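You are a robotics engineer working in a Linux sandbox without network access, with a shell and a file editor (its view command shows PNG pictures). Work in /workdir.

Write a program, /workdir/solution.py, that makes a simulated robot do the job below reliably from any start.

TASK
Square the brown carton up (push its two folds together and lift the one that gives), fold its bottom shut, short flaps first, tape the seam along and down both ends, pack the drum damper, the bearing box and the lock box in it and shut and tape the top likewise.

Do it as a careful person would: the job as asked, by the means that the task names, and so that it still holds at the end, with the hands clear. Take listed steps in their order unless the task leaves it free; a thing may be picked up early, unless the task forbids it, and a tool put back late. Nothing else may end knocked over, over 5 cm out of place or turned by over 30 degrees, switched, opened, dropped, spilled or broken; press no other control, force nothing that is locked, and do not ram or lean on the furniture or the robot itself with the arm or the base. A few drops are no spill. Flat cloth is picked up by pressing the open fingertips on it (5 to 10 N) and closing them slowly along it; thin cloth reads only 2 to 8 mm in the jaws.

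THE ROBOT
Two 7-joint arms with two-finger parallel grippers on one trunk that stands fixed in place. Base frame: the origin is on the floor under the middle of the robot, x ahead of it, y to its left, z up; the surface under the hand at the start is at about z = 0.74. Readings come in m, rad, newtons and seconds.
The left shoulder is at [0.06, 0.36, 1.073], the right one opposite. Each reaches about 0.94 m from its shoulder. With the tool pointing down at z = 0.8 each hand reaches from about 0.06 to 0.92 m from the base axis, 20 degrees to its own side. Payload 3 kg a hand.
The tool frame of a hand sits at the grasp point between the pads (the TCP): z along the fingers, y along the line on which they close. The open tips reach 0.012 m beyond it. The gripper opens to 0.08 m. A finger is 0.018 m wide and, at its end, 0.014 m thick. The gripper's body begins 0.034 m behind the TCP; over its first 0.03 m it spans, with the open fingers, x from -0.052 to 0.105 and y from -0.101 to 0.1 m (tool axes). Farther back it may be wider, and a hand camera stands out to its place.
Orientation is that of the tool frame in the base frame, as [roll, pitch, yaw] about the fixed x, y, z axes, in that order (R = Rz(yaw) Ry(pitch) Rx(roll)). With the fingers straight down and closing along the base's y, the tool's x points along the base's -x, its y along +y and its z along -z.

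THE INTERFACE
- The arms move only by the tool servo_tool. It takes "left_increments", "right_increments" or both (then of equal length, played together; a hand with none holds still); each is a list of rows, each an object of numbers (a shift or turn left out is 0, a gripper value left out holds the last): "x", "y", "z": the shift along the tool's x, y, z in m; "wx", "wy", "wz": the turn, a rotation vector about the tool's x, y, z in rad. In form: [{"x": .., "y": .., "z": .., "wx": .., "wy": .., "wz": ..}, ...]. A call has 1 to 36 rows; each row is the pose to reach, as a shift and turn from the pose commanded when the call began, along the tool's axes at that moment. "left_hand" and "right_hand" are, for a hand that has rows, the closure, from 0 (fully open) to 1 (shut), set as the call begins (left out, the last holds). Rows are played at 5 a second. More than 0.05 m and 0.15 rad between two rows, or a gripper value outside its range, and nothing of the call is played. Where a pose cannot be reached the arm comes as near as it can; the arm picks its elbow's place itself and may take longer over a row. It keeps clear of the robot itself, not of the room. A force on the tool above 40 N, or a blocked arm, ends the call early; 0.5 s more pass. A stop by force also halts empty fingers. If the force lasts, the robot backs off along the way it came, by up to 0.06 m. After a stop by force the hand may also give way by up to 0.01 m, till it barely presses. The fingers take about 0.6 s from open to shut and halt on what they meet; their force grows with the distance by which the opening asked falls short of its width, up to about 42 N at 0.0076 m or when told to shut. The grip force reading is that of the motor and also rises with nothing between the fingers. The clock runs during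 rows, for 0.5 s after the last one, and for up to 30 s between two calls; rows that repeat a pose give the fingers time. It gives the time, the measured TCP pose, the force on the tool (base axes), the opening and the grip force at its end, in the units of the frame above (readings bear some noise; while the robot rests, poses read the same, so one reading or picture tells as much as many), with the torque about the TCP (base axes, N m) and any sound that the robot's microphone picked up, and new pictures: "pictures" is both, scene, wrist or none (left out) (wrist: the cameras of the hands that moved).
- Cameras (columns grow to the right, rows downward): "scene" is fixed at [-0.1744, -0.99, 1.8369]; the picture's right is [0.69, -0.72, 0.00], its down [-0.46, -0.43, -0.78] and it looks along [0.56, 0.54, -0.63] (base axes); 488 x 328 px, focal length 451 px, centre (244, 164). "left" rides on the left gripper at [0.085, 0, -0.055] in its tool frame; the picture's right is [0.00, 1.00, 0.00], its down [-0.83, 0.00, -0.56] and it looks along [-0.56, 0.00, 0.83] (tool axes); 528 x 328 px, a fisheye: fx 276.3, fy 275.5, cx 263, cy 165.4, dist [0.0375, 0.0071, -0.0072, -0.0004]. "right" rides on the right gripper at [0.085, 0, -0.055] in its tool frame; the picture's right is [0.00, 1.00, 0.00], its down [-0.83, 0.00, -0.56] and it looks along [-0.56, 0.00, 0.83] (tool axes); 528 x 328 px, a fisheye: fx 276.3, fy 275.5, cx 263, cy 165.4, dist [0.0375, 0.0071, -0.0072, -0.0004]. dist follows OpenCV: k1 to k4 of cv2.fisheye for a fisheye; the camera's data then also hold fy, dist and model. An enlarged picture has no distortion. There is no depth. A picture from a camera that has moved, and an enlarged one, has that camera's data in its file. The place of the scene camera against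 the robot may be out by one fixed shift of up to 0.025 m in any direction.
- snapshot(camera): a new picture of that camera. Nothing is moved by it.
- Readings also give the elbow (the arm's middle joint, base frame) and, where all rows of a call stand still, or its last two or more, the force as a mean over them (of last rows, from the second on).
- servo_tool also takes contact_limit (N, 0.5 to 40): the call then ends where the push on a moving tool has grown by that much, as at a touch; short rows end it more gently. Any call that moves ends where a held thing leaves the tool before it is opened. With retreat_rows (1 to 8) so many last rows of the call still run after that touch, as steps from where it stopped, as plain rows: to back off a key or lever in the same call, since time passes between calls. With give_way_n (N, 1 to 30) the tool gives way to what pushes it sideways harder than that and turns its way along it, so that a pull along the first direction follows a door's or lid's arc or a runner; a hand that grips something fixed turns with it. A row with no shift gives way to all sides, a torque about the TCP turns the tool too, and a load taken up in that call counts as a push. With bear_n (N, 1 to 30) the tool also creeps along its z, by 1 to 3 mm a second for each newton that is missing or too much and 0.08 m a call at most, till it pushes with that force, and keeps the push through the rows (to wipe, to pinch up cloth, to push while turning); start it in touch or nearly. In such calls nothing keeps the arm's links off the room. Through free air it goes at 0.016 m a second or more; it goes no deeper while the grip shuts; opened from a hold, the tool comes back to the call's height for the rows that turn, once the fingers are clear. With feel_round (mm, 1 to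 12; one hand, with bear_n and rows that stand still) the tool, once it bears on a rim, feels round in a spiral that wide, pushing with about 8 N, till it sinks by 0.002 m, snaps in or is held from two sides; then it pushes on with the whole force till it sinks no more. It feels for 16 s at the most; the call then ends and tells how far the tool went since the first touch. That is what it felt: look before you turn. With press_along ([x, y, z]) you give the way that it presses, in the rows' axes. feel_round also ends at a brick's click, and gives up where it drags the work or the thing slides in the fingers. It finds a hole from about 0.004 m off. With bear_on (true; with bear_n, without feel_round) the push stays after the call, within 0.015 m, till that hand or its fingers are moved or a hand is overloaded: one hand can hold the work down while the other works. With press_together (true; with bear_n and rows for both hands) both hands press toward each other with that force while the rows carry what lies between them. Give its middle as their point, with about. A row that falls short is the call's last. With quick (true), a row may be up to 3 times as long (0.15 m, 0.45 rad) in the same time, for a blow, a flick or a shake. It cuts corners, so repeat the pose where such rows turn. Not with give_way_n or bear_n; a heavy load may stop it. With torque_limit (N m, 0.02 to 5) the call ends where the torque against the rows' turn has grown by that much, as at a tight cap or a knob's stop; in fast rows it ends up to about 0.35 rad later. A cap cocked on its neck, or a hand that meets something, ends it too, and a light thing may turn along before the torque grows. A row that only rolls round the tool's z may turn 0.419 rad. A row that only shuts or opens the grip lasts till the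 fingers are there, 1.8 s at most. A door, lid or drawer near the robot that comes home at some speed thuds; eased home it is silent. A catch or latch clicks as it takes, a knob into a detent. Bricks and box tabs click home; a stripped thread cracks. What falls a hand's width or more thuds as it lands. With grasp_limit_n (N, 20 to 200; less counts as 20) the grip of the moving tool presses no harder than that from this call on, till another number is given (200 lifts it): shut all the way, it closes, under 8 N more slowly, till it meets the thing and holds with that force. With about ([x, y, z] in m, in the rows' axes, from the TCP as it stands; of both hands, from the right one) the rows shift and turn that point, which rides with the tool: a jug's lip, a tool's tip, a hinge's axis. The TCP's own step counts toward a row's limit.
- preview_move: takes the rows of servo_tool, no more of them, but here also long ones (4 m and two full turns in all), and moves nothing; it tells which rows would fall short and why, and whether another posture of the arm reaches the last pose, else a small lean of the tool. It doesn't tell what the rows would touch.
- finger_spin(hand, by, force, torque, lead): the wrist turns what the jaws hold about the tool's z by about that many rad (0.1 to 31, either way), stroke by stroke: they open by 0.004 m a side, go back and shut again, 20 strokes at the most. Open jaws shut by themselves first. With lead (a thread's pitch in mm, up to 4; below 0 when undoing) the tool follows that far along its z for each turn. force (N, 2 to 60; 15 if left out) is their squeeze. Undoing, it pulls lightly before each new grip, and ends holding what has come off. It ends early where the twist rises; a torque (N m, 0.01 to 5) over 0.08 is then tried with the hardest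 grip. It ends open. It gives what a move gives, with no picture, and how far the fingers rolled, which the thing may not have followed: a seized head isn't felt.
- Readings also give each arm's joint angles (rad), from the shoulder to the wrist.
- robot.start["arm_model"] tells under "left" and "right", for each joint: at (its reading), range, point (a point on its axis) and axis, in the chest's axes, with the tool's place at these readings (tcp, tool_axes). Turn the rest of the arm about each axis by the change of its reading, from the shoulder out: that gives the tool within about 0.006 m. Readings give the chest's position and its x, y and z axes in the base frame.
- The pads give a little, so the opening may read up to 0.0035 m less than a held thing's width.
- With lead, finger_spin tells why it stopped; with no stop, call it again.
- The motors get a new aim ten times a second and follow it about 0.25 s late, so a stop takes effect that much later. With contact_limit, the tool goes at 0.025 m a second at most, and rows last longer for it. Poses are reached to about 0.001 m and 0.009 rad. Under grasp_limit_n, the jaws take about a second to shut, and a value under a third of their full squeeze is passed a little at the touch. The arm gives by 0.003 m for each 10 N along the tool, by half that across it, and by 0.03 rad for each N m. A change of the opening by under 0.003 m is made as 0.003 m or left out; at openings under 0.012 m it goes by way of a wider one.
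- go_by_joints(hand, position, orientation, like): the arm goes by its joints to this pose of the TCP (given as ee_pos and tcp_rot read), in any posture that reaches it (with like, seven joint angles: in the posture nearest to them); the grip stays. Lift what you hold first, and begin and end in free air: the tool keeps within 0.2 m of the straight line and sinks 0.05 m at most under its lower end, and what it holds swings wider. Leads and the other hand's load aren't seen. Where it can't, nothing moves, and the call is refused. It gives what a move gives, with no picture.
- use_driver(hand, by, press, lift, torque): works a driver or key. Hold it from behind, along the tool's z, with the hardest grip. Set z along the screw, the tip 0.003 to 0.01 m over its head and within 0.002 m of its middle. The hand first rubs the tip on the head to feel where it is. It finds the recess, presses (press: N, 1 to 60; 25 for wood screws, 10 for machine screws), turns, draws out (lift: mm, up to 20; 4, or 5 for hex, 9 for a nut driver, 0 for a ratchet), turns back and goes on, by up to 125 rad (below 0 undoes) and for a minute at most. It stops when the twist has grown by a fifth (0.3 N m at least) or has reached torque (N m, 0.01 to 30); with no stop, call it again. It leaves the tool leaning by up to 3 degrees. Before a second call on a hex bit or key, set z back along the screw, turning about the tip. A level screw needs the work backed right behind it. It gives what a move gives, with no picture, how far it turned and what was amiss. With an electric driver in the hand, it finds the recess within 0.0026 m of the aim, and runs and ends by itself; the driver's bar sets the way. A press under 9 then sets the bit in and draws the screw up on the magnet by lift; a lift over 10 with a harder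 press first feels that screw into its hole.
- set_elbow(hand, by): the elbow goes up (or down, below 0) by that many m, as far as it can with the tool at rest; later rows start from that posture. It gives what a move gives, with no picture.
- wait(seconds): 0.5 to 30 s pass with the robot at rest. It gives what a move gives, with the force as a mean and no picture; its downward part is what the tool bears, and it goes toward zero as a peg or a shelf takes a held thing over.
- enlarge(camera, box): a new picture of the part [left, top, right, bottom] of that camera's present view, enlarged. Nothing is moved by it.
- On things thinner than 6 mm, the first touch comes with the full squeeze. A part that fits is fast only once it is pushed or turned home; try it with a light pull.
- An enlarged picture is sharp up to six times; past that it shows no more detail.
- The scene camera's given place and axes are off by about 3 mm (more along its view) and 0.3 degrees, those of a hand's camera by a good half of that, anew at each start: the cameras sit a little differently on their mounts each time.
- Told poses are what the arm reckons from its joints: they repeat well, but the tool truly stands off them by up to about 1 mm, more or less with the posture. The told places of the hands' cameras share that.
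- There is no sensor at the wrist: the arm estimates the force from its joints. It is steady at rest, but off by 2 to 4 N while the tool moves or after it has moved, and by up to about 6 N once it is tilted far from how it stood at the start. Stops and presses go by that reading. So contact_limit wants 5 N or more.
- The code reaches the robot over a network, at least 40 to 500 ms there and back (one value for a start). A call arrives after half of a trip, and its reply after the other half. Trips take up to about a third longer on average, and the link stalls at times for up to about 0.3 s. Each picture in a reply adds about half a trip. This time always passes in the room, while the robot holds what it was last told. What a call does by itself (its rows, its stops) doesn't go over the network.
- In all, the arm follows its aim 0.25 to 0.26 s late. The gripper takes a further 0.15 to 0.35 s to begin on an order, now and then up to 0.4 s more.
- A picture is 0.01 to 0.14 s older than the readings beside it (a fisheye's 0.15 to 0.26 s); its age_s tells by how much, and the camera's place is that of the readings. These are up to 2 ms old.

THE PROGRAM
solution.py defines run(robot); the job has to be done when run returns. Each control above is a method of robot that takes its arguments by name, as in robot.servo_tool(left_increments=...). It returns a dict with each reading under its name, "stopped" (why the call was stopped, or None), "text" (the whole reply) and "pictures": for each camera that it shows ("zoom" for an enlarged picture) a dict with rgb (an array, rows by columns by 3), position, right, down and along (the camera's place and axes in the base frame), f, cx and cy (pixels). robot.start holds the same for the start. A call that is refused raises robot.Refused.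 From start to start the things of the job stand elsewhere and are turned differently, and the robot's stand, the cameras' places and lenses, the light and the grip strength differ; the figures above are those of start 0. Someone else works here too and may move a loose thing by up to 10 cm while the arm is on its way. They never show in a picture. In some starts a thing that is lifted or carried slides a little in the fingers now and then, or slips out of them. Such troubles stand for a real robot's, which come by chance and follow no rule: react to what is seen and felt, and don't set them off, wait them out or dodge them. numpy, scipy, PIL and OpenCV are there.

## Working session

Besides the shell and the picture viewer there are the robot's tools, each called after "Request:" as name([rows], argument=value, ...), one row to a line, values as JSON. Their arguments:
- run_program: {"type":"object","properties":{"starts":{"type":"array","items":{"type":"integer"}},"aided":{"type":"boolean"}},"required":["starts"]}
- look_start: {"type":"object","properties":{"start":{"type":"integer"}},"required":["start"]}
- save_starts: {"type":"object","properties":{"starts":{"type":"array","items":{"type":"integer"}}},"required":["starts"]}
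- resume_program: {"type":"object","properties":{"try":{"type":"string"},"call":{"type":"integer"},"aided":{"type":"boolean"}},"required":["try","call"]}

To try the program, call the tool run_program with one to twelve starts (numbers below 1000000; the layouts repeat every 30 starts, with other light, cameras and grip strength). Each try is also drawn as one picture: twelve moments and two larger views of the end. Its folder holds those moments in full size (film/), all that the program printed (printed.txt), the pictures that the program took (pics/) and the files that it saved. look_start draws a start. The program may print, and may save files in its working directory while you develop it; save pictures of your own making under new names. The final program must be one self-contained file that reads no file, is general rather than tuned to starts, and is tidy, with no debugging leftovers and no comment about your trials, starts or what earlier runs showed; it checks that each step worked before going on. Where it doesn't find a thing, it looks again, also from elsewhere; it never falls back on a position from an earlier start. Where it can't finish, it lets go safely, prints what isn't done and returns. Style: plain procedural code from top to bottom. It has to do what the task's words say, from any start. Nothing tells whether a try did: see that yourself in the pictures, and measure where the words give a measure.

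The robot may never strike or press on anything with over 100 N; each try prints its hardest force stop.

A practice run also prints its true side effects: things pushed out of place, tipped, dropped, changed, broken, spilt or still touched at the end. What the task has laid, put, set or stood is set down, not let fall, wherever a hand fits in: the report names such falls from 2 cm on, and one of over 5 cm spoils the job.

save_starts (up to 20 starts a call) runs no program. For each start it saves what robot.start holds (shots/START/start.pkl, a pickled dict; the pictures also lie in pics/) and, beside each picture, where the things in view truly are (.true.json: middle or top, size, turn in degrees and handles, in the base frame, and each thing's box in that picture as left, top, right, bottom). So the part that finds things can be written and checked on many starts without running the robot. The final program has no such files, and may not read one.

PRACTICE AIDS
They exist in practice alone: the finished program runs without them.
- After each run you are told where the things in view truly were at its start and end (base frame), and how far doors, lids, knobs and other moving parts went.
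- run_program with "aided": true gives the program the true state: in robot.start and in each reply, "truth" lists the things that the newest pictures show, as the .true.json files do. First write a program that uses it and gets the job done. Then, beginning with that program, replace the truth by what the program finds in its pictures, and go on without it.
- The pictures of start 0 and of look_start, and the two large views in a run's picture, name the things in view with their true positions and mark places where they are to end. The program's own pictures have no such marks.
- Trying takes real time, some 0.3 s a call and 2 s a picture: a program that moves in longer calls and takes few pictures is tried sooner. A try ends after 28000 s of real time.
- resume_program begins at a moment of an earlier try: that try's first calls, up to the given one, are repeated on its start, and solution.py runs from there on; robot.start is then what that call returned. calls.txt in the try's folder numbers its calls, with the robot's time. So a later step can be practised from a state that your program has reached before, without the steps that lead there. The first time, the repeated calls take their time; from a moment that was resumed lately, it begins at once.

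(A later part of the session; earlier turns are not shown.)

```bash
cd /workdir && sed -n 1,420p p3_job.py
```

```text
# ---------------------------------------------------------------- looking round

def survey():
    """Look over the table from above, and again from other places while something is missing."""
    lift_to(1.0)
    found = {}
    for x, y in ((0.55, 0.0), (0.6, 0.12), (0.55, -0.14)):
        travel(pose([x, y + 0.2, 1.1], downward(180)), pose([x, y - 0.36, 1.1], downward(180)), opening={hand: 0.08 for hand in HANDS})
        pictures = look()
        see_table(pictures)
        seen = {"carton": see_flat(pictures), "tape gun": see_gun(pictures), **{name: see_part(pictures, name) for name in PARTS}}
        found.update({name: thing for name, thing in seen.items() if thing is not None})
        if len(found) == len(seen):
            break
    must(len(found) == len(seen), "not found: " + ", ".join(name for name in seen if name not in found))
    S.flat, S.gun, S.parts = found["carton"], found["tape gun"], {name: found[name] for name in PARTS}
    S.spot = np.array([np.clip(S.edge + 0.115, 0.655, 0.67), np.clip(S.gun[1, 3] + 0.43, -0.08, -0.04)])


def viewing(hand, target, heading, tilt, distance):
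    """A tool pose whose camera looks at target, leaning back further where the arm needs it."""
    for lean in (tilt, 30, 45):
        axes = downward(heading, lean)
        T = pose(target - axes @ (CAMERA_PLACE + distance * CAMERA_VIEW), axes)
        if in_reach(hand, T):
            return T
    return pose(target - unit(target - shoulder(hand) * [1, 1, 0] - Z * target[2]) * 0.2 + Z * 0.26, downward(180))


def standing_by(hand, out=0.19):
    return pose([S.spot[0] - 0.04, S.spot[1] + out * SIDE[hand], 1.1], downward(90 * SIDE[hand], -10))


def stand_by(hands=HANDS):
    """Take the hands to where they are clear of the carton and look at it from both sides."""
    travel(**{hand: standing_by(hand) for hand in hands}, opening={hand: 0.08 for hand in hands})
    straighten(hands)


def check_carton(trouble):
    """Measure the carton, which should be about where and as S.carton says."""
    stand_by()
    for shift in ([-0.08, 0, 0.04], None):
        seen = see_carton(look(), S.carton)
        if seen is not None:
            S.carton = seen
            return seen
        must(shift is not None, trouble)
        go(*(shifted(S.aim[hand], shift) for hand in HANDS))


def rim():
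    """The frame in the middle of the carton's upper opening, level with the long flaps' hinges."""
    return S.carton.pose @ pose([0, 0, WALL / 2])


# ---------------------------------------------------------------- the parts

PACKING_LEAN = 12


def hand_points(T, width):
    """Points on the outside of the hand at T, with the jaws that far open."""
    body = [(x, y, z) for x in (-0.02, 0.02) for y in np.linspace(-0.1, 0.1, 11) for z in (-0.034, -0.07, -0.11)]
    wrist = [(0.045 * cos(a), 0.045 * sin(a), z) for a in range(0, 360, 45) for z in (-0.11, -0.16, -0.21)]
    fingers = [(x, side * (width / 2 + y), z) for x in (-0.009, 0.009) for side in (-1, 1) for y, z in ((0.014, 0.012), (0.026, -0.025))]
    block, camera = corners((-0.053, -0.016, -0.08), (-0.03, 0.016, -0.043)), corners((0.08, -0.015, -0.084), (0.105, 0.015, -0.055))
    return at(T, np.vstack([body, wrist, fingers, block, camera]))


def clearance(points, things):
    """The least distance from the points to the boxes round the things."""
    least = 1.0
    for thing in things:
        beyond = np.abs(at(inv(thing.pose), points) - Z * thing.size[2] / 2) - np.array(thing.size) / 2
        least = min(least, (np.linalg.norm(np.maximum(beyond, 0), axis=1) + np.minimum(beyond.max(axis=1), 0)).min())
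    return least


def obstacles(name, standing):
    """The other parts and the carton: still flat, or standing on the work spot with its long flaps spread."""
    carton = SimpleNamespace(pose=S.flat, size=(WALL + 2 * FLAP, LENGTH + WIDTH, 2 * BOARD))
    if standing:
        carton = SimpleNamespace(pose=on_table(*S.spot), size=(LENGTH + 0.02, WIDTH + 2 * FLAP, WALL + FLAP))
    return [part for other, part in S.parts.items() if other != name] + [carton]


def grips(part, packing):
    """Tool poses for a part, in its own frame.

    The hand does not fit into the carton. So for packing a part is taken at one end with the hand
    leaning back: over the carton the hand leans forward, and the part's other end hangs down to the floor.
    """
    length, width, height = part.size
    headings = (0, 90, 180, 270) if abs(length - width) < 0.002 else (0, 180)
    if packing:
        back, up = min(length / 2 - 0.006, 0.05), max(height - 0.007, 0.019)
        tilt = next((a for a in range(10, 42) if (length / 2 + back) * sin(a) + up * cos(a) > 0.063), 44) - PACKING_LEAN
        return [pose(axes=rot(Z, heading)) @ pose([-back, 0, up], downward(0, tilt)) for heading in (headings[:1] if part.name == DAMPER else headings)]
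    middle, end = [-0.02 * (part.name == DAMPER), 0, max(height - 0.012, 0.02)], 0.03 if part.name == DAMPER else length / 2 - 0.008
    ways = ((0, 0, 0), (0, 0, 20), (0, 180, -20), (end / 2, 0, 25), (end / 2, 180, -25), (end, 0, 25), (end, 180, -25), (end, 0, 38))
    return [pose(middle, rot(Z, heading)) @ pose([-back, 0, 0], downward(camera, tilt)) for back, camera, tilt in ways for heading in headings]


def opening_for(part):
    return min(part.size[1] + 0.022, 0.08)


def best_grip(hand, part, packing, things):
    """The first of the grips within reach that has enough room round it, or the roomiest, and that room."""
    rated = [(grip, min(clearance(hand_points(part.pose @ grip, opening_for(part)), things), 0.012))
             for grip in grips(part, packing) if in_reach(hand, part.pose @ grip)]
    return max(rated, key=lambda pair: pair[1], default=(None, -0.03))


def footprint(part, margin=0.0):
    x, y = np.array(part.size[:2]) / 2 + margin
    return at(part.pose, [(a, b, 0.005) for a in np.linspace(-x, x, 7) for b in (-y, 0, y)])


def is_ready(part):
    """Whether the part lies left of where the carton is worked on, and so that it can be taken for packing."""
    return footprint(part)[:, 1].min() > S.spot[1] + 0.2 and best_grip("left", part, True, obstacles(part.name, True))[1] > 0.005


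def free_place(hand, part, grip, standing):
    """The best place for the part to wait at; if the hand reaches none, one from which the left hand can take it on."""
    things, rated = obstacles(part.name, standing), []
    for x in np.arange(S.edge + 0.06, 0.86, 0.03):
        for y in np.arange(S.spot[1] + 0.12, 0.5, 0.03):
            for yaw in (0, 45, 90):
                there = SimpleNamespace(name=part.name, size=part.size, pose=on_table(x, y, yaw))
                if is_table(footprint(there, 0.025)) and in_reach(hand, there.pose @ grip):
                    room = min(clearance(footprint(there), things) / 4, clearance(hand_points(there.pose @ grip, opening_for(part)), things), 0.012)
                    if room > 0.003:
                        rated.append((is_ready(there), room - 0.01 * np.hypot(x - 0.72, y - 0.3) - 1e-5 * yaw, there.pose))
    must(rated, f"there is no free place for the {part.name}")
    return max(rated, key=lambda entry: entry[:2])[2]


def search_part(name):
    """Look for a part all over the table."""
    lift_to(1.0)
    stand_by(["right"])
    for x, y, heading in ((0.55, 0.2, 180), (0.62, 0.36, 180), (0.62, 0.1, 90), (0.5, 0.05, 180)):
        travel(pose([x, y, 1.1], downward(heading)), opening={"left": 0.08})
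        part = see_part(look(), name)
        if part is not None:
            S.parts[name] = part
            return
    raise NotDone(f"the {name} is not to be seen")


def pick_up(hand, name, packing, standing):
    """Take a part, after a close look. Returns False if that has to be planned anew."""
    part = S.parts[name]
    grip = best_grip(hand, part, packing, obstacles(name, standing))[0]
    must(grip is not None, f"the {name} is out of reach")
    view = viewing(hand, part.pose[:3, 3], heading_of(hand, part.pose @ grip), 20, 0.26)
    if standing:
        travel(**{hand: raised(view, max(0, 0.99 - view[2, 3]))})
    travel(**{hand: view}, opening={hand: 0.08})
    straighten([hand])
    seen = see_part(look([hand]), name, part)
    if seen is None:
        search_part(name)
        return False
    S.parts[name] = seen
    distance, angle = apart(seen.pose, part.pose)
    if distance > 0.02 or angle > 12 or seen.size != part.size:
        return False
    T = seen.pose @ grip
    down = (move(**{hand: way_to(hand, raised(T, 0.09)) + [raised(T, 0.04)]}, opening={hand: opening_for(part)})
            and move(**{hand: T}, step=0.01, rest=1, contact_limit=12))
    width = set_jaws(hand, 0) if down else 0
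    if min(abs(width - side) for side in PARTS[name][1:]) < 0.006:
        seen.size = (seen.size[0], width, seen.size[2]) if abs(width - seen.size[1]) > 0.006 else seen.size
        S.held = SimpleNamespace(hand=hand, part=seen, grip=grip)
        return True
    set_jaws(hand, opening_for(part))
    lift_to(TABLE + 0.14, [hand])
    return False


def still_held():
    if S.held is not None and jaws(S.held.hand) < S.held.part.size[1] - 0.008:
        S.held = None
    return S.held is not None


def set_down(place, height):
    """Carry the held part to a place at that height above it and lower it till it stands on the table."""
    hand, part, T = S.held.hand, S.held.part, place @ S.held.grip
    start = raised(S.aim[hand], max(0, T[2, 3] + height - S.aim[hand][2, 3]))
    go(**{hand: [start] + way_to(hand, raised(T, height), start)}, rest=1)
    if still_held():
        move(**{hand: raised(T, 0.015)})
        move(**{hand: raised(T, -0.001)}, step=0.005, rest=1, contact_limit=8)
        set_jaws(hand, opening_for(part))
        part.pose, S.held = place, None
        lift_to(TABLE + max(height, 0.14), [hand])
    else:
        search_part(part.name)


def make_ready(name, standing):
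    """Move a part till it is ready; the right hand fetches what lies too far off for the left."""
    for _ in range(7):
        part = S.parts[name]
        if is_ready(part):
            return
        hand = "right" if best_grip("left", part, False, obstacles(name, standing))[0] is None else "left"
        other = HANDS[hand == "left"]
        travel(**{other: standing_by(other, 0.36)})
        if pick_up(hand, name, False, standing):
            set_down(free_place(hand, S.held.part, S.held.grip, standing), 0.055)
    raise NotDone(f"the {name} could not be moved aside")


def clear_work_spot():
    for name in sorted(PARTS, key=lambda name: S.parts[name].pose[1, 3]):
        make_ready(name, False)


# ---------------------------------------------------------------- squaring the carton up

def find_flat_carton():
    lift_to(0.95)
    for shift in ([0, 0, 0], [-0.06, 0, 0.03], [0.03, -0.1, 0]):
        travel(*(shifted(standing_by(hand, 0.2), np.add(shift, [0, -0.1, 0])) for hand in HANDS), opening={hand: 0.08 for hand in HANDS})
        straighten()
        S.flat = see_flat(look())
        if S.flat is not None:
            return
    raise NotDone("the flat carton is not to be seen")


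def pressing(hand, places):
    """Poses with shut fingers on the places, the wrist leaning toward the shoulder as far as the reach needs."""
    toward = unit(np.cross(Z, shoulder(hand) - places[0]))
    for lean in range(0, 30, 5):
        axes = rot(toward, lean) @ downward(90 * SIDE[hand])
        low = 0.009 * abs(axes[2, 0]) + 0.014 * abs(axes[2, 1])
        poses = [pose(place + Z * low, axes) @ pose([0, 0, -0.012]) for place in places]
        if all(in_reach(hand, raised(T, 0.06)) for T in poses):
            break
    return poses


def slide_flat_carton():
    """Press both hands on the flat carton and slide it to the work spot."""
    goal = on_table(S.spot[0], S.spot[1] - WIDTH / 2)
    for attempt in range(5):
        find_flat_carton()
        distance, angle = apart(S.flat, goal)
        if distance < 0.015 and angle < 4:
            return
        path = [blend(S.flat, goal, s) for s in np.linspace(0, 1, 9)]
        ways = {hand: pressing(hand, [at(T, [-0.035, 0.12 * SIDE[hand], 2 * BOARD]) for T in path]) for hand in HANDS}
        travel(**{hand: raised(ways[hand][0], 0.06) for hand in HANDS}, opening={hand: 0 for hand in HANDS})
        if move(**{hand: raised(ways[hand][0], 0.012) for hand in HANDS}, step=0.02):
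            depth = 0.003 + 0.001 * attempt
            if move(**{hand: raised(ways[hand][0], -depth) for hand in HANDS}, step=0.004, rest=2):
                move(**{hand: [raised(T, -depth) for T in ways[hand]] for hand in HANDS}, step=0.012, rest=2)
        move(*(raised(S.aim[hand], 0.03) for hand in HANDS), step=0.015)
    raise NotDone("the flat carton could not be slid to the work spot")


def lift_fold(heights, squeeze):
    """Push the folds together and lift the right one, then bend the walls past square so that they spring back to it."""
    fold = S.flat @ pose([0, (LENGTH + WIDTH) / 2, 0])
    level = {hand: 0.0 for hand in HANDS}

    def tip(hand, y, z, tilt):
        return fold @ fingertip([0, y, z + level[hand]], downward(90 * SIDE[hand], -tilt), -1)

    def beside(out, left, right):
        return tip("left", out, left, 9), tip("right", -LENGTH - WIDTH - out, right, 12)

    def on_arc(angles, push):
        """The left hand stops the near wall; the right one carries the far fold round its wall's hinge."""
        ways = [], []
        for angle in angles:
            inward = np.interp(angle, (10, 18, 28, 40, 80), (push, push - 0.004, 0.004, 0.002, 0.001))
            radius = WIDTH - np.interp(angle, (70, 85), (0, 0.003))
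            back = max(0, 0.036 - 0.065 * cos(angle) / sin(angle))
            ways[0].append(tip("left", back - inward, heights[0], 9))
            ways[1].append(tip("right", inward - LENGTH - radius * cos(angle), 0.004 + radius * sin(angle), np.interp(angle, (30, 90), (12, 24))))
        return ways

    def pushing():
        return (reading("left", "contact_force") - reading("right", "contact_force")) @ fold[:3, 1] / 2

    travel(*beside(0.015, 0.08, 0.08), opening={hand: 0.04 for hand in HANDS})
    go(*beside(0.012, 0.007, 0.008), step=0.015, rest=1)
    move(*beside(0.012, 0.001, 0.002), step=0.001, rest=3)
    for hand, low in zip(HANDS, (0.0028, 0.0037)):
        level[hand] = float(np.clip(at(measured(hand), [-0.008, 0, 0.012])[2] - TABLE - low, -0.002, 0.002))
    go(*beside(0.008, *heights), step=0.004, rest=1)
    opened = move(*beside(-0.008, *heights), step=0.004, rest=1) and move(*on_arc([10], squeeze), step=0.008, rest=2) and pushing() > 6
    opened = opened and move(*on_arc([18, 28], squeeze), step=0.008, rest=2) and pushing() < 13
    if not opened:
        move(*beside(-0.006, *heights), step=0.006)
        move(*beside(0.015, *heights), step=0.006)
        return False
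    go(*on_arc(range(40, 101, 10), squeeze), step=0.008, turn=3.5, rest=1)
    go([shifted(S.aim["left"], [0, 0.03, 0.01]), shifted(S.aim["left"], [0, 0.07, 0.15])])
    move(right=on_arc([110, 120, 128, 134], squeeze)[1], step=0.008, rest=30)
    go(right=on_arc([125, 115, 105, 95, 85, 75], squeeze)[1], step=0.01)
    go(right=shifted(S.aim["right"], [0, -0.04, 0.05]), step=0.02)
    lying = fold @ pose([0, -LENGTH / 2, WIDTH / 2 + BOARD], np.column_stack([Y, -Z, -X]))
    S.carton = SimpleNamespace(pose=lying, shear=0.05, short=0, long=[0, 0], lower=0)
    return True


def square_up():
    for heights, squeeze in (((0.0046, 0.0098), 0.012), ((0.0042, 0.009), 0.015), ((0.0052, 0.0106), 0.015), ((0.0038, 0.0082), 0.017)):
        slide_flat_carton()
        if lift_fold(heights, squeeze):
            must(abs(check_carton("the carton did not open").shear) < 0.3, "the carton does not stay square")
            return
    raise NotDone("the carton's folds do not give")


# ---------------------------------------------------------------- turning the carton

def lowest(C):
    return min(at(C, panel)[:, 2].min() for panel in panels(S.carton))


def quarter_turn(hold, trouble):
    """Clamp the carton between the hands at hold (in its frame) and tip its top away from the robot."""
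    C = S.carton.pose
    axis = np.argmax(np.abs(C[1, :3]))
    across = C[:3, axis] * np.sign(C[1, axis])
    half = (LENGTH, WIDTH)[axis] / 2 + BOARD
    start = pose(at(C, hold), rot(Z, bearing_of(across) - 90))
    carried = inv(start) @ C

    def clamp(frames, gap):
        return {hand: [T @ pose(axes=rot(Y, -38)) @ fingertip([0, SIDE[hand] * (half + gap), 0], downward(90 * SIDE[hand], -46), -1)
                       for T in frames] for hand in HANDS}

    path = []
    for s in np.linspace(0, 1, 13):
        T = blend(start, pose([*S.spot, 0]), s) @ pose(axes=rot(Y, 90 * s))
        path.append(raised(T, TABLE + 0.012 - lowest(T @ carried)))
    end = raised(path[-1], -0.012)
    above = clamp([raised(start, 0.09)], 0.06)
    travel(**{hand: above[hand][0] for hand in HANDS}, opening={hand: 0.045 for hand in HANDS})
    go(**clamp([start], 0.02))
    go(**clamp([start], -0.005), step=0.005, rest=2)
    go(**clamp(path, -0.005), step=0.02, rest=1)
    move(**clamp([raised(end, -0.002)], -0.005), step=0.004, rest=2)
    go(**clamp([end], 0.025), step=0.01)
    go(**clamp([raised(end, 0.1) @ pose(axes=rot(Y, -45))], 0.06))
    S.carton.pose = end @ carried
    check_carton(trouble)


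def carry_by_flap(goal):
    """Pinch the upright long flap on the carton's -y side with the right hand and slide the carton's rim to goal."""
    start, pinch = rim(), pose([0, -(WIDTH + BOARD) / 2, 0.064], downward(180))
    travel(right=raised(start @ pinch, 0.05), opening={"right": 0.04})
    go(right=start @ pinch, step=0.02)
    must(0.001 < set_jaws("right", 0) < 0.008, "the fingers missed the long flap")
    go(right=[raised(blend(start, goal, s), 0.001) @ pinch for s in np.linspace(0, 1, 10)] + [goal @ pinch], step=0.015, turn=6, rest=1)
    set_jaws("right", 0.04)
    go(right=raised(S.aim["right"], 0.05))
    S.carton.pose = goal @ pose([0, 0, -WALL / 2])


def bring_to_spot(trouble):
    """Have the standing carton on the work spot with its length pointing away from the robot."""
    for _ in range(3):
        goal = pose([*S.spot, rim()[2, 3]])
        distance, angle = apart(rim(), goal)
        if distance < 0.015 and angle < 4:
            return
        carry_by_flap(goal)
        check_carton(trouble)
    raise NotDone(trouble)


def turn_upright():
    """Two quarter turns take the carton from its open end onto its taped one."""
    quarter_turn([0, 0, 0.005], "the carton did not come to stand on its end")
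    quarter_turn([0, 0, -0.022], "the carton did not come to stand on its bottom")
    S.carton = SimpleNamespace(pose=S.carton.pose @ pose(axes=rot(Y, 180)), shear=-S.carton.shear, short=0, long=[0, 0], lower=90)
    bring_to_spot("the upright carton could not be brought to the work spot")


# ---------------------------------------------------------------- the flaps

def on_flap(out, half, angle, radius):
    """The point on the outer face of the flap hinged at out * half, and that face's normal. 0 is upright, 90 shut."""
    along, normal = Z * cos(angle) - out * sin(angle), out * cos(angle) + Z * sin(angle)
    return out * half + along * radius + normal * BOARD, normal


def crease_short_flaps():
    """Bend both short flaps far in, so that they rest more than half shut. The carton's length lies across.

    The hands push along one line, since the carton, open at both ends, would otherwise be sheared flat.
    """
    def tips(angles, out=0.0, up=0.0):
        ways = [], []
        for hand, way in zip(HANDS, ways):
            axes = rot(Y, 38 * SIDE[hand]) @ downward(90)
            for angle in angles:
                place, normal = on_flap(SIDE[hand] * X, LENGTH / 2, angle, np.interp(angle, (0, 60), (0.055, 0.04)))
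                place = place + normal * (out + 0.012 * abs(normal @ axes[:, 1])) + [0, 0.03, up - BOARD]
                way.append(rim() @ pose(place, axes) @ pose([0, 0, -0.012]))
        return ways

    travel(*(way[0] for way in tips([0], 0.04, 0.05)), opening={hand: 0 for hand in HANDS})
    go(*tips([0], 0.012), step=0.02)
    go(*tips([0, 20, 40, 60, 80, 100, 115, 125]), step=0.008, rest=10)
    go(*tips([110, 90, 70, 55]), step=0.015)
    go(*tips([55], 0.07, 0.04))
```

```bash
cd /workdir && sed -n 420,830p p3_job.py
```

```text
    go(*tips([55], 0.07, 0.04))
    S.carton.short = 65


def fold_short_flaps():
    """Fold both short flaps in at once; the right hand is left holding them down.

    It straddles the far flap and pulls it down, while the left hand pushes the near one
    a little ahead, so that the right hand's free finger lands on it.
    """
    def holder(angle, out=0.0):
        place = on_flap(X, LENGTH / 2, angle, 0.06)[0] - BOARD * Z
        return rim() @ pose(place + [out - 0.04, -0.045, 0], downward(-90, -6)) @ pose([0, 0, -0.012])

    def pusher(angle, out=0.0):
        place = on_flap(-X, LENGTH / 2, angle, 0.056)[0] - BOARD * Z
        lean, behind = rot(Y, -15), np.interp(angle, (75, 90), (0.054, 0.04))
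        return rim() @ pose(place + [-out, 0.045, 0] - lean @ X * behind, lean @ downward(90, -5)) @ pose([0, 0, -0.012])

    travel(raised(pusher(0, 0.018), 0.06), raised(holder(0, 0.018), 0.06), opening={hand: 0.08 for hand in HANDS})
    go(pusher(0, 0.018), holder(0, 0.018), step=0.02)
    go([pusher(a) for a in (0, 15, 35, 55, 72, 85, 90, 90)], [holder(a) for a in (0, 15, 30, 40, 50, 62, 75, 90)], step=0.006, rest=2)
    go([shifted(S.aim["left"], [-0.012, 0.005, 0.025]), shifted(S.aim["left"], [-0.04, 0.07, 0.1])], step=0.025)


def at_long_flap(hand, angle):
    """The pose in which the hand's fingertips bear on the long flap of its side."""
    place, normal = on_flap(SIDE[hand] * Y, WIDTH / 2, angle, np.interp(angle, (-78, 0, 45), (0.055, 0.064, 0.048)))
    axes = downward(90 * SIDE[hand], np.interp(angle, (-78, 0, 45, 90), (-75, -60, -60, -47)))
    return rim() @ pose(place + normal * 0.008 * abs(normal @ axes[:, 0]), axes) @ pose([0, 0, -0.012])


def at_flap_edge(hand, angle):
    """The pose in which the fingers' ends bear on the long flap's edge, so that they also press the carton down."""
    corner = on_flap(SIDE[hand] * Y, WIDTH / 2, angle, FLAP - 0.003)[0]
    return rim() @ pose(corner, downward(90 * SIDE[hand], np.interp(angle, (15, 45), (-35, -47)))) @ pose([0.001, 0, -0.012])


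def fold_long_flap(hand, along):
    """Fold the long flap on the hand's side shut from where it rests, that far along it, and keep it down."""
    rest = S.carton.long[HANDS.index(hand)]
    if -20 < rest < 40:
        path = [at_flap_edge(hand, a) for a in np.linspace(rest, 45, 7)] + [at_long_flap(hand, a) for a in (65, 78, 90)]
        before = path[0] @ pose([0, 0, -0.015])
    else:
        path = [at_long_flap(hand, a) for a in np.linspace(max(rest - 15, -80), 90, 12)]
        before = shifted(path[0], [0, 0.04 * SIDE[hand], 0.015])
    before, *path = (shifted(T, rim()[:3, 0] * along) for T in [before] + path)
    travel(**{hand: shifted(before, [0, 0.02 * SIDE[hand], rim()[2, 3] + 0.14 - before[2, 3]])}, opening={hand: 0.064})
    go(**{hand: before}, step=0.025)
    go(**{hand: path}, step=0.006, rest=2)


def fold_long_flaps():
    """Fold the long flaps over the short ones; the left hand is left holding both, a finger on either side of the seam."""
    def across_seam(z, y=0.0):
        return rim() @ fingertip([-0.07, y, z], downward(180, -40), 1)

    fold_long_flap("left", 0)
    lift_to(rim()[2, 3] + 0.13, ["right"])
    fold_long_flap("right", 0.05)
    go([at_long_flap("left", a) for a in (75, 60, 45, 30, 15)], step=0.02)
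    go(shifted(S.aim["left"], [-0.04, 0.04, 0.05]))
    travel(across_seam(0.1, 0.03), opening={"left": 0.08})
    go([across_seam(0.058, 0.024), across_seam(0.032)], step=0.012)
    go(across_seam(0.022), rest=3, opening={"left": 0.052})
    free = reading("left", "contact_force")[2]
    go(across_seam(-0.002), step=0.01, rest=2)
    must(reading("left", "contact_force")[2] - free < 25, "the long flaps do not lie shut under the hand")
    go(right=[shifted(S.aim["right"], [0, -0.01, 0.03]), shifted(S.aim["right"], [0, -0.14, 0.14])])
    S.carton.short, S.carton.long = 90, [90, 90]


def shut_bottom():
    crease_short_flaps()
    must(check_carton("the carton was upset while its bottom was folded").short > 50, "the short bottom flaps did not fold")
    bring_to_spot("the carton could not be turned round")
    hold = rim() @ pose([0, -0.042, 0.011], downward(-90))
    travel(right=raised(hold, 0.1), opening={"right": 0.08})
    go(right=raised(hold, 0.045))
    go(right=hold, step=0.008, rest=2)
    fold_long_flaps()


def shut_top():
    fold_short_flaps()
    fold_long_flaps()


def spread_long_flaps():
    """Bend both long top flaps outward, so that the hand gets down to the rim."""
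    def inside(angles, up=0.0):
        ways = []
        for hand in HANDS:
            out, axes = SIDE[hand] * Y, downward(90 * SIDE[hand], -12)
            places = [on_flap(out, WIDTH / 2, -angle, 0.052) for angle in angles]
            ways.append([rim() @ pose(place - normal * (BOARD + 0.008 * abs(normal @ axes[:, 0])) + up * Z, axes) @ pose([0, 0, -0.012])
                         for place, normal in places])
        return ways

    travel(*(way[0] for way in inside([-14], 0.05)), opening={hand: 0.064 for hand in HANDS})
    go(*inside([-14]), step=0.02)
    go(*inside([0, 15, 30, 45, 60, 75, 90, 105, 120, 130]), step=0.008, rest=6)
    go(*inside([110, 90, 70, 55]), step=0.012)
    go(*(raised(S.aim[hand], 0.07) for hand in HANDS))
    S.carton.long = [-70, -70]
    must(max(check_carton("the top flaps did not spread").long) < -45, "the top flaps did not spread")


# ---------------------------------------------------------------- packing

# Where the hand lets each part go, in the rim's frame: x, y and its camera's heading.
BERTHS = {DAMPER: (-0.04, -0.027, -9), BEARING: (0.055, 0.012, 180), LOCK: (-0.056, 0.016, 0)}


def lower_into_carton(part):
    """Carry the held part over the carton and down till the hand meets the rim. Returns whether it got that low."""
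    x, y, heading = BERTHS[part.name]
    for side, height in ((1, 0.17), (-1, 0.06)):
        T = rim() @ pose([x, y * side, -0.03], downward(heading * side, -PACKING_LEAN))
        start = raised(S.aim["left"], T[2, 3] + height - S.aim["left"][2, 3])
        if not move([start] + way_to("left", raised(T, height), start) + [raised(T, 0.06)], step=0.03, rest=1):
            return False
        move(T, step=0.006, rest=1, contact_limit=15)
        middle = at(measured("left") @ inv(S.held.grip), Z * part.size[2] / 2)
        if middle[2] - part.size[2] / 2 < TABLE + 2 * BOARD + 0.043:
            return True
    return False


def pack(name):
    for _ in range(6):
        make_ready(name, True)
        if not pick_up("left", name, True, True):
            continue
        part = S.held.part
        if lower_into_carton(part) and still_held():
            set_jaws("left", part.size[1] + 0.008)
            S.held = None
        lift_to(rim()[2, 3] + 0.14, ["left"])
        if still_held():
            set_down(part.pose, 0.24)
        check_carton("the carton was upset while it was packed")
        if see_inside(look(), name):
            del S.parts[name]
            return
        search_part(name)
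    raise NotDone(f"the {name} could not be packed")


# ---------------------------------------------------------------- taping

# The tool pose in the gun's frame. The hand leans over the handle, so that the heavy nose has no room to sink.
GUN_HOLD = pose(GUN_GRIP, downward(180, -20))


def find_gun():
    """Look at the tape gun from close by until it is seen twice in one place."""
    for attempt in range(7):
        heading = 180 + np.clip(bearing_of(S.gun[:3, 0]), -30, 30)
        travel(right=viewing("right", S.gun[:3, 3], heading, 0, 0.34), opening={"right": 0.08})
        straighten(["right"])
        seen = see_gun(look(["right"]))
        if seen is None:
            travel(right=pose([0.52 + 0.06 * (attempt % 2), -0.3 - 0.05 * attempt, 1.12], downward(180)))
            seen = see_gun(look(["right"]))
            S.gun = S.gun if seen is None else seen
            continue
        distance, angle = apart(seen, S.gun)
        S.gun = seen
        if distance < 0.02 and angle < 10:
            return
    raise NotDone("the tape gun is not to be seen lying on its side")


def grip_gun(grip):
    T = S.gun @ grip
    down = (move(right=way_to("right", raised(T, 0.1)) + [raised(T, 0.04)], opening={"right": 0.048})
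            and move(right=T, step=0.01, rest=1, contact_limit=12))
    S.gun_in_hand = down and abs(set_jaws("right", 0) - GUN_HANDLE) < 0.004
    if not S.gun_in_hand:
        release_gun()
    return S.gun_in_hand


def release_gun():
    set_jaws("right", 0.048)
    S.gun_in_hand = False
    lift_to(max(S.aim["right"][2, 3] + 0.05, TABLE + 0.2), ["right"])


def gun_held():
    S.gun_in_hand = S.gun_in_hand and jaws("right") > GUN_HANDLE - 0.008 and reading("right", "gripper_force") > 5
    return S.gun_in_hand


def slide_gun_home():
    """Slide a gun that has fallen toward its place, as far as the wrist can turn it."""
    for share in (1, 0.75, 0.5, 0.25):
        there = blend(S.gun, S.gun_home, share)
        for grip in (GUN_HOLD, pose(GUN_GRIP, downward(180, 5)), pose(GUN_GRIP, downward(0, 15)), pose(GUN_GRIP, downward(0, -5))):
            turn = heading_of("right", there @ grip) - heading_of("right", S.gun @ grip)
            if in_reach("right", S.gun @ grip) and in_reach("right", there @ grip) and abs(turn) < 181:
                if grip_gun(grip):
                    move(right=[raised(blend(S.gun, there, s), 0.003) @ grip for s in np.linspace(0, 1, 9)] + [there @ grip], step=0.02, rest=1)
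                    release_gun()
                    S.gun = there
                return
    raise NotDone("the tape gun lies out of reach")


def take_gun():
    for _ in range(7):
        find_gun()
        S.gun_home = S.gun if S.gun_home is None else S.gun_home
        if apart(S.gun, S.gun_home)[1] > 45:
            slide_gun_home()
        elif grip_gun(GUN_HOLD):
            return
    raise NotDone("the tape gun could not be taken")


def put_gun_back():
    """Lay the gun, held flat, where it lay at first, and see to it if it has left the fingers on the way."""
    T = S.gun_home @ pose(GUN_ROLLER) @ S.roller
    if gun_held():
        move(right=[raised(T, 0.035), raised(T, 0.015)], step=0.03, rest=1)
    if gun_held():
        move(right=raised(T, -0.001), step=0.005, rest=1, contact_limit=9)
    release_gun()
    for _ in range(5):
        find_gun()
        distance, angle = apart(S.gun, S.gun_home)
        if distance < 0.02 and angle < 12:
            return
        slide_gun_home()
    raise NotDone("the tape gun could not be put back")


def gun_at(x, z, lean, y=0.0):
    """The tool pose with the roller's axle at x, y, z from the middle of the seam and the handle leaning toward the robot."""
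    return S.seam @ pose([x, y, z], rot(Y, -lean) @ np.column_stack([-Z, X, -Y])) @ S.roller


def roller_place(T):
    return at(inv(S.seam) @ T @ inv(S.roller), [0, 0, 0])


def beside_carton():
    """Tool poses low over the table, from the gun held flat to its hanging with the roller down."""
    low = TABLE + 0.055 - S.seam[2, 3]
    flat, hanging = S.seam @ pose([0.14, -0.28, low + 0.01]), gun_at(0.14, low, 6, -0.21) @ inv(S.roller)
    return [raised(blend(flat, hanging, s), 0.015 * sin(180 * s)) @ S.roller for s in np.linspace(0, 1, 7)]


def bring_gun():
    """Carry the gun behind the carton's far end. Returns whether it still sits in the hand as it was taken."""
    S.seam, S.roller = rim() @ pose([0, 0, BOARD / 2]), pose(-GUN_ROLLER) @ GUN_HOLD
    lane = beside_carton()
    for path in ([raised(S.aim["right"], 0.035)] + lane + [shifted(lane[-1], S.seam[:3, 1] * 0.21)], [gun_at(0.132, -WALL / 2, 3)]):
        there = move(right=path, step=0.03, turn=7, rest=2)
        if not gun_held():
            return False
        slid = see_slide(look(["right"])[0])
        S.roller = pose([-slid, 0, 0]) @ S.roller
        if slid or not there:
            return False
    return True


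def withdraw_gun():
    """Take the gun off the carton, from wherever the roller is, and hold it flat beside it."""
    x, y, z = roller_place(S.aim["right"])
    if abs(y) < 0.1:
        clear = shifted(S.aim["right"], S.seam[:3, :3] @ [np.clip(x, -0.02, 0.01), 0, 0.04 if z > -0.02 else 0.008])
        move(right=clear, step=0.01)
        move(right=shifted(clear, S.seam[:3, 1] * -0.16), step=0.02)
    if gun_held() and S.aim["right"][2, 2] > -0.6:
        move(right=beside_carton()[::-1], step=0.03, turn=7)


def lay_tape():
    """Roll a strip up the far end, along the seam and down the near end, while the left hand holds the flaps shut.

    On the ends the roller's pressure is told by its lag behind the aim, on the seam by the force reading.
    """
    def lag():
        return roller_place(measured("right"))[0] - roller_place(S.aim["right"])[0]

    def from_side(z):
        return S.seam @ fingertip([0.02, 0.055, z], downward(90, -45), 1)

    def roll(path, step=0.004):
        go(right=path, step=step, turn=3.5, rest=2)
        must(gun_held() and jaws("right") < handle + 0.0015, "the roller is caught")
        return S.sounds

    leg, handle, slack, weight, start, strip = -WALL / 2, jaws("right"), lag(), reading("right", "contact_force")[2], [], []
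    for x in (0.116, 0.112, 0.112, 0.112):
        start += roll(gun_at(x, leg, 3))
        lack = 0.1187 - x - (lag() - slack) + 0.002 * ("rip" not in start)
        S.seam = S.seam @ pose([-np.clip(lack, -0.005, 0.005), 0, 0])
        if x < 0.115 and abs(lack) < 0.0015:
            break
    start += roll(gun_at(0.112, leg + 0.01, 3), 0.005)
    must(start[-1:] == ["rip"], "the tape does not stick")
    for z in np.arange(0.008, 0.04, 0.003):
        strip += roll(gun_at(0.112, z, 3))
        if lag() - slack < 0.0025:
            break
    S.roller = pose([0.008 - z, 0, 0]) @ S.roller
    strip += roll([gun_at(0.11, 0.015, 3), gun_at(0.099, 0.015, 3)])
    for x, tries in ((0.099, 6), (0.08, 2), (0.055, 2), (0.02, 1)):
        for _ in range(tries):
            strip += roll(gun_at(x, 0.0115, 3), 0.005)
            lack = 10 - (reading("right", "contact_force")[2] - weight)
            if abs(lack) < 3:
                break
            S.roller = pose([np.clip(lack * 0.00018, -0.002, 0.002), 0, 0]) @ S.roller
    go([shifted(S.aim["left"], [-0.01, 0, 0.025]), shifted(S.aim["left"], [-0.02, 0.08, 0.05])], step=0.02)
    go([S.seam @ pose([-0.07, 0.14, 0.08], downward(150)), S.seam @ pose([-0.02, 0.13, 0.07], downward(95, -10)), from_side(0.02)], opening={"left": 0.064})
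    go(from_side(-0.003), step=0.008, rest=1)
    for part in np.split(np.linspace(0, 1, 12), 2):
        strip += roll([gun_at(0.02 - 0.12 * s, 0.0115 - 0.0015 * s, 3 + 32 * s) for s in part], 0.006)
    strip += roll([gun_at(-0.112, 0.011, 40), gun_at(-0.124, 0.007, 48), gun_at(-0.128, -0.003, 54), gun_at(-0.124, -0.011, 58), gun_at(-0.117, -0.015, 60)])
    S.seam = S.seam @ pose([np.clip(0.0028 + lag() - slack, -0.003, 0.004), 0, 0])
    strip += roll([gun_at(-0.117, -0.017, 60), gun_at(-0.117, leg + 0.016, 60)], 0.005)
    must("snap" not in strip and strip.count("rip") > 7, "the strip broke on the way")
    end = roll(gun_at(-0.117, leg, 60), 0.005)
    for x, lean in ((-0.1185, 42), (-0.1175, 38), (-0.116, 36)):
        end += roll(gun_at(x, leg, lean), 0.005)
        if end[-1:] == ["snap"]:
            return
    raise NotDone("the blade did not cut the tape")


def tape_seam(which):
    S.gun_home = None
    for _ in range(7):
        take_gun()
        if not bring_gun():
            withdraw_gun()
            put_gun_back()
            continue
        try:
            lay_tape()
            whole = True
        except NotDone as trouble:
            print(f"Taping the {which} anew: {trouble}.")
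            whole = False
        withdraw_gun()
        go([raised(S.aim["left"], 0.08), shifted(S.aim["left"], [-0.02, 0.1, 0.15])], step=0.03)
        put_gun_back()
        shut = min(check_carton(f"the carton was upset while its {which} was taped").long) > 65
        if whole and shut and see_tape(look()):
            S.carton.short, S.carton.long = 90, [90, 90]
            return
        fold_long_flaps()
    raise NotDone(f"the tape does not hold the {which} shut")


# ---------------------------------------------------------------- the job

def let_go():
    """Put down what is held and take the hands away."""
    move(*(raised(S.aim[hand] @ pose([0, 0, -0.04]), 0.03) for hand in HANDS))
    lift_to(1.05)
    try:
        if gun_held():
            withdraw_gun()
            put_gun_back()
        if still_held():
            set_down(S.held.part.pose, 0.24)
    except NotDone as trouble:
        print(f"While letting go: {trouble}.")
    move(opening={hand: 0.08 for hand in HANDS}, rest=4)
    lift_to(1.05)


STEPS = (
    ("finding the things", survey),
    ("clearing a place to work on", clear_work_spot),
    ("squaring the carton up", square_up),
    ("standing it bottom up", lambda: quarter_turn([0, -0.01, 0], "the carton did not come to stand bottom up")),
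    ("folding the bottom shut", shut_bottom),
    ("taping the bottom", lambda: tape_seam("bottom")),
    ("turning the carton upright", turn_upright),
    ("spreading the top flaps", spread_long_flaps),
    ("packing the drum damper", lambda: pack(DAMPER)),
    ("packing the bearing box", lambda: pack(BEARING)),
    ("packing the lock box", lambda: pack(LOCK)),
    ("folding the top shut", shut_top),
    ("taping the top", lambda: tape_seam("top")),
)


def run(robot):
    S.robot, S.reply, S.sounds, S.held, S.gun_in_hand = robot, robot.start, [], None, False
    S.aim = {hand: measured(hand) for hand in HANDS}
    for number, (_, step) in enumerate(STEPS):
        try:
            step()
        except (NotDone, robot.Refused) as trouble:
            print(f"Stopped: {trouble}. Not done: " + "; ".join(name for name, _ in STEPS[number:]) + ".")
            let_go()
            return
    print("The carton is packed and taped at the bottom and the top.")
```

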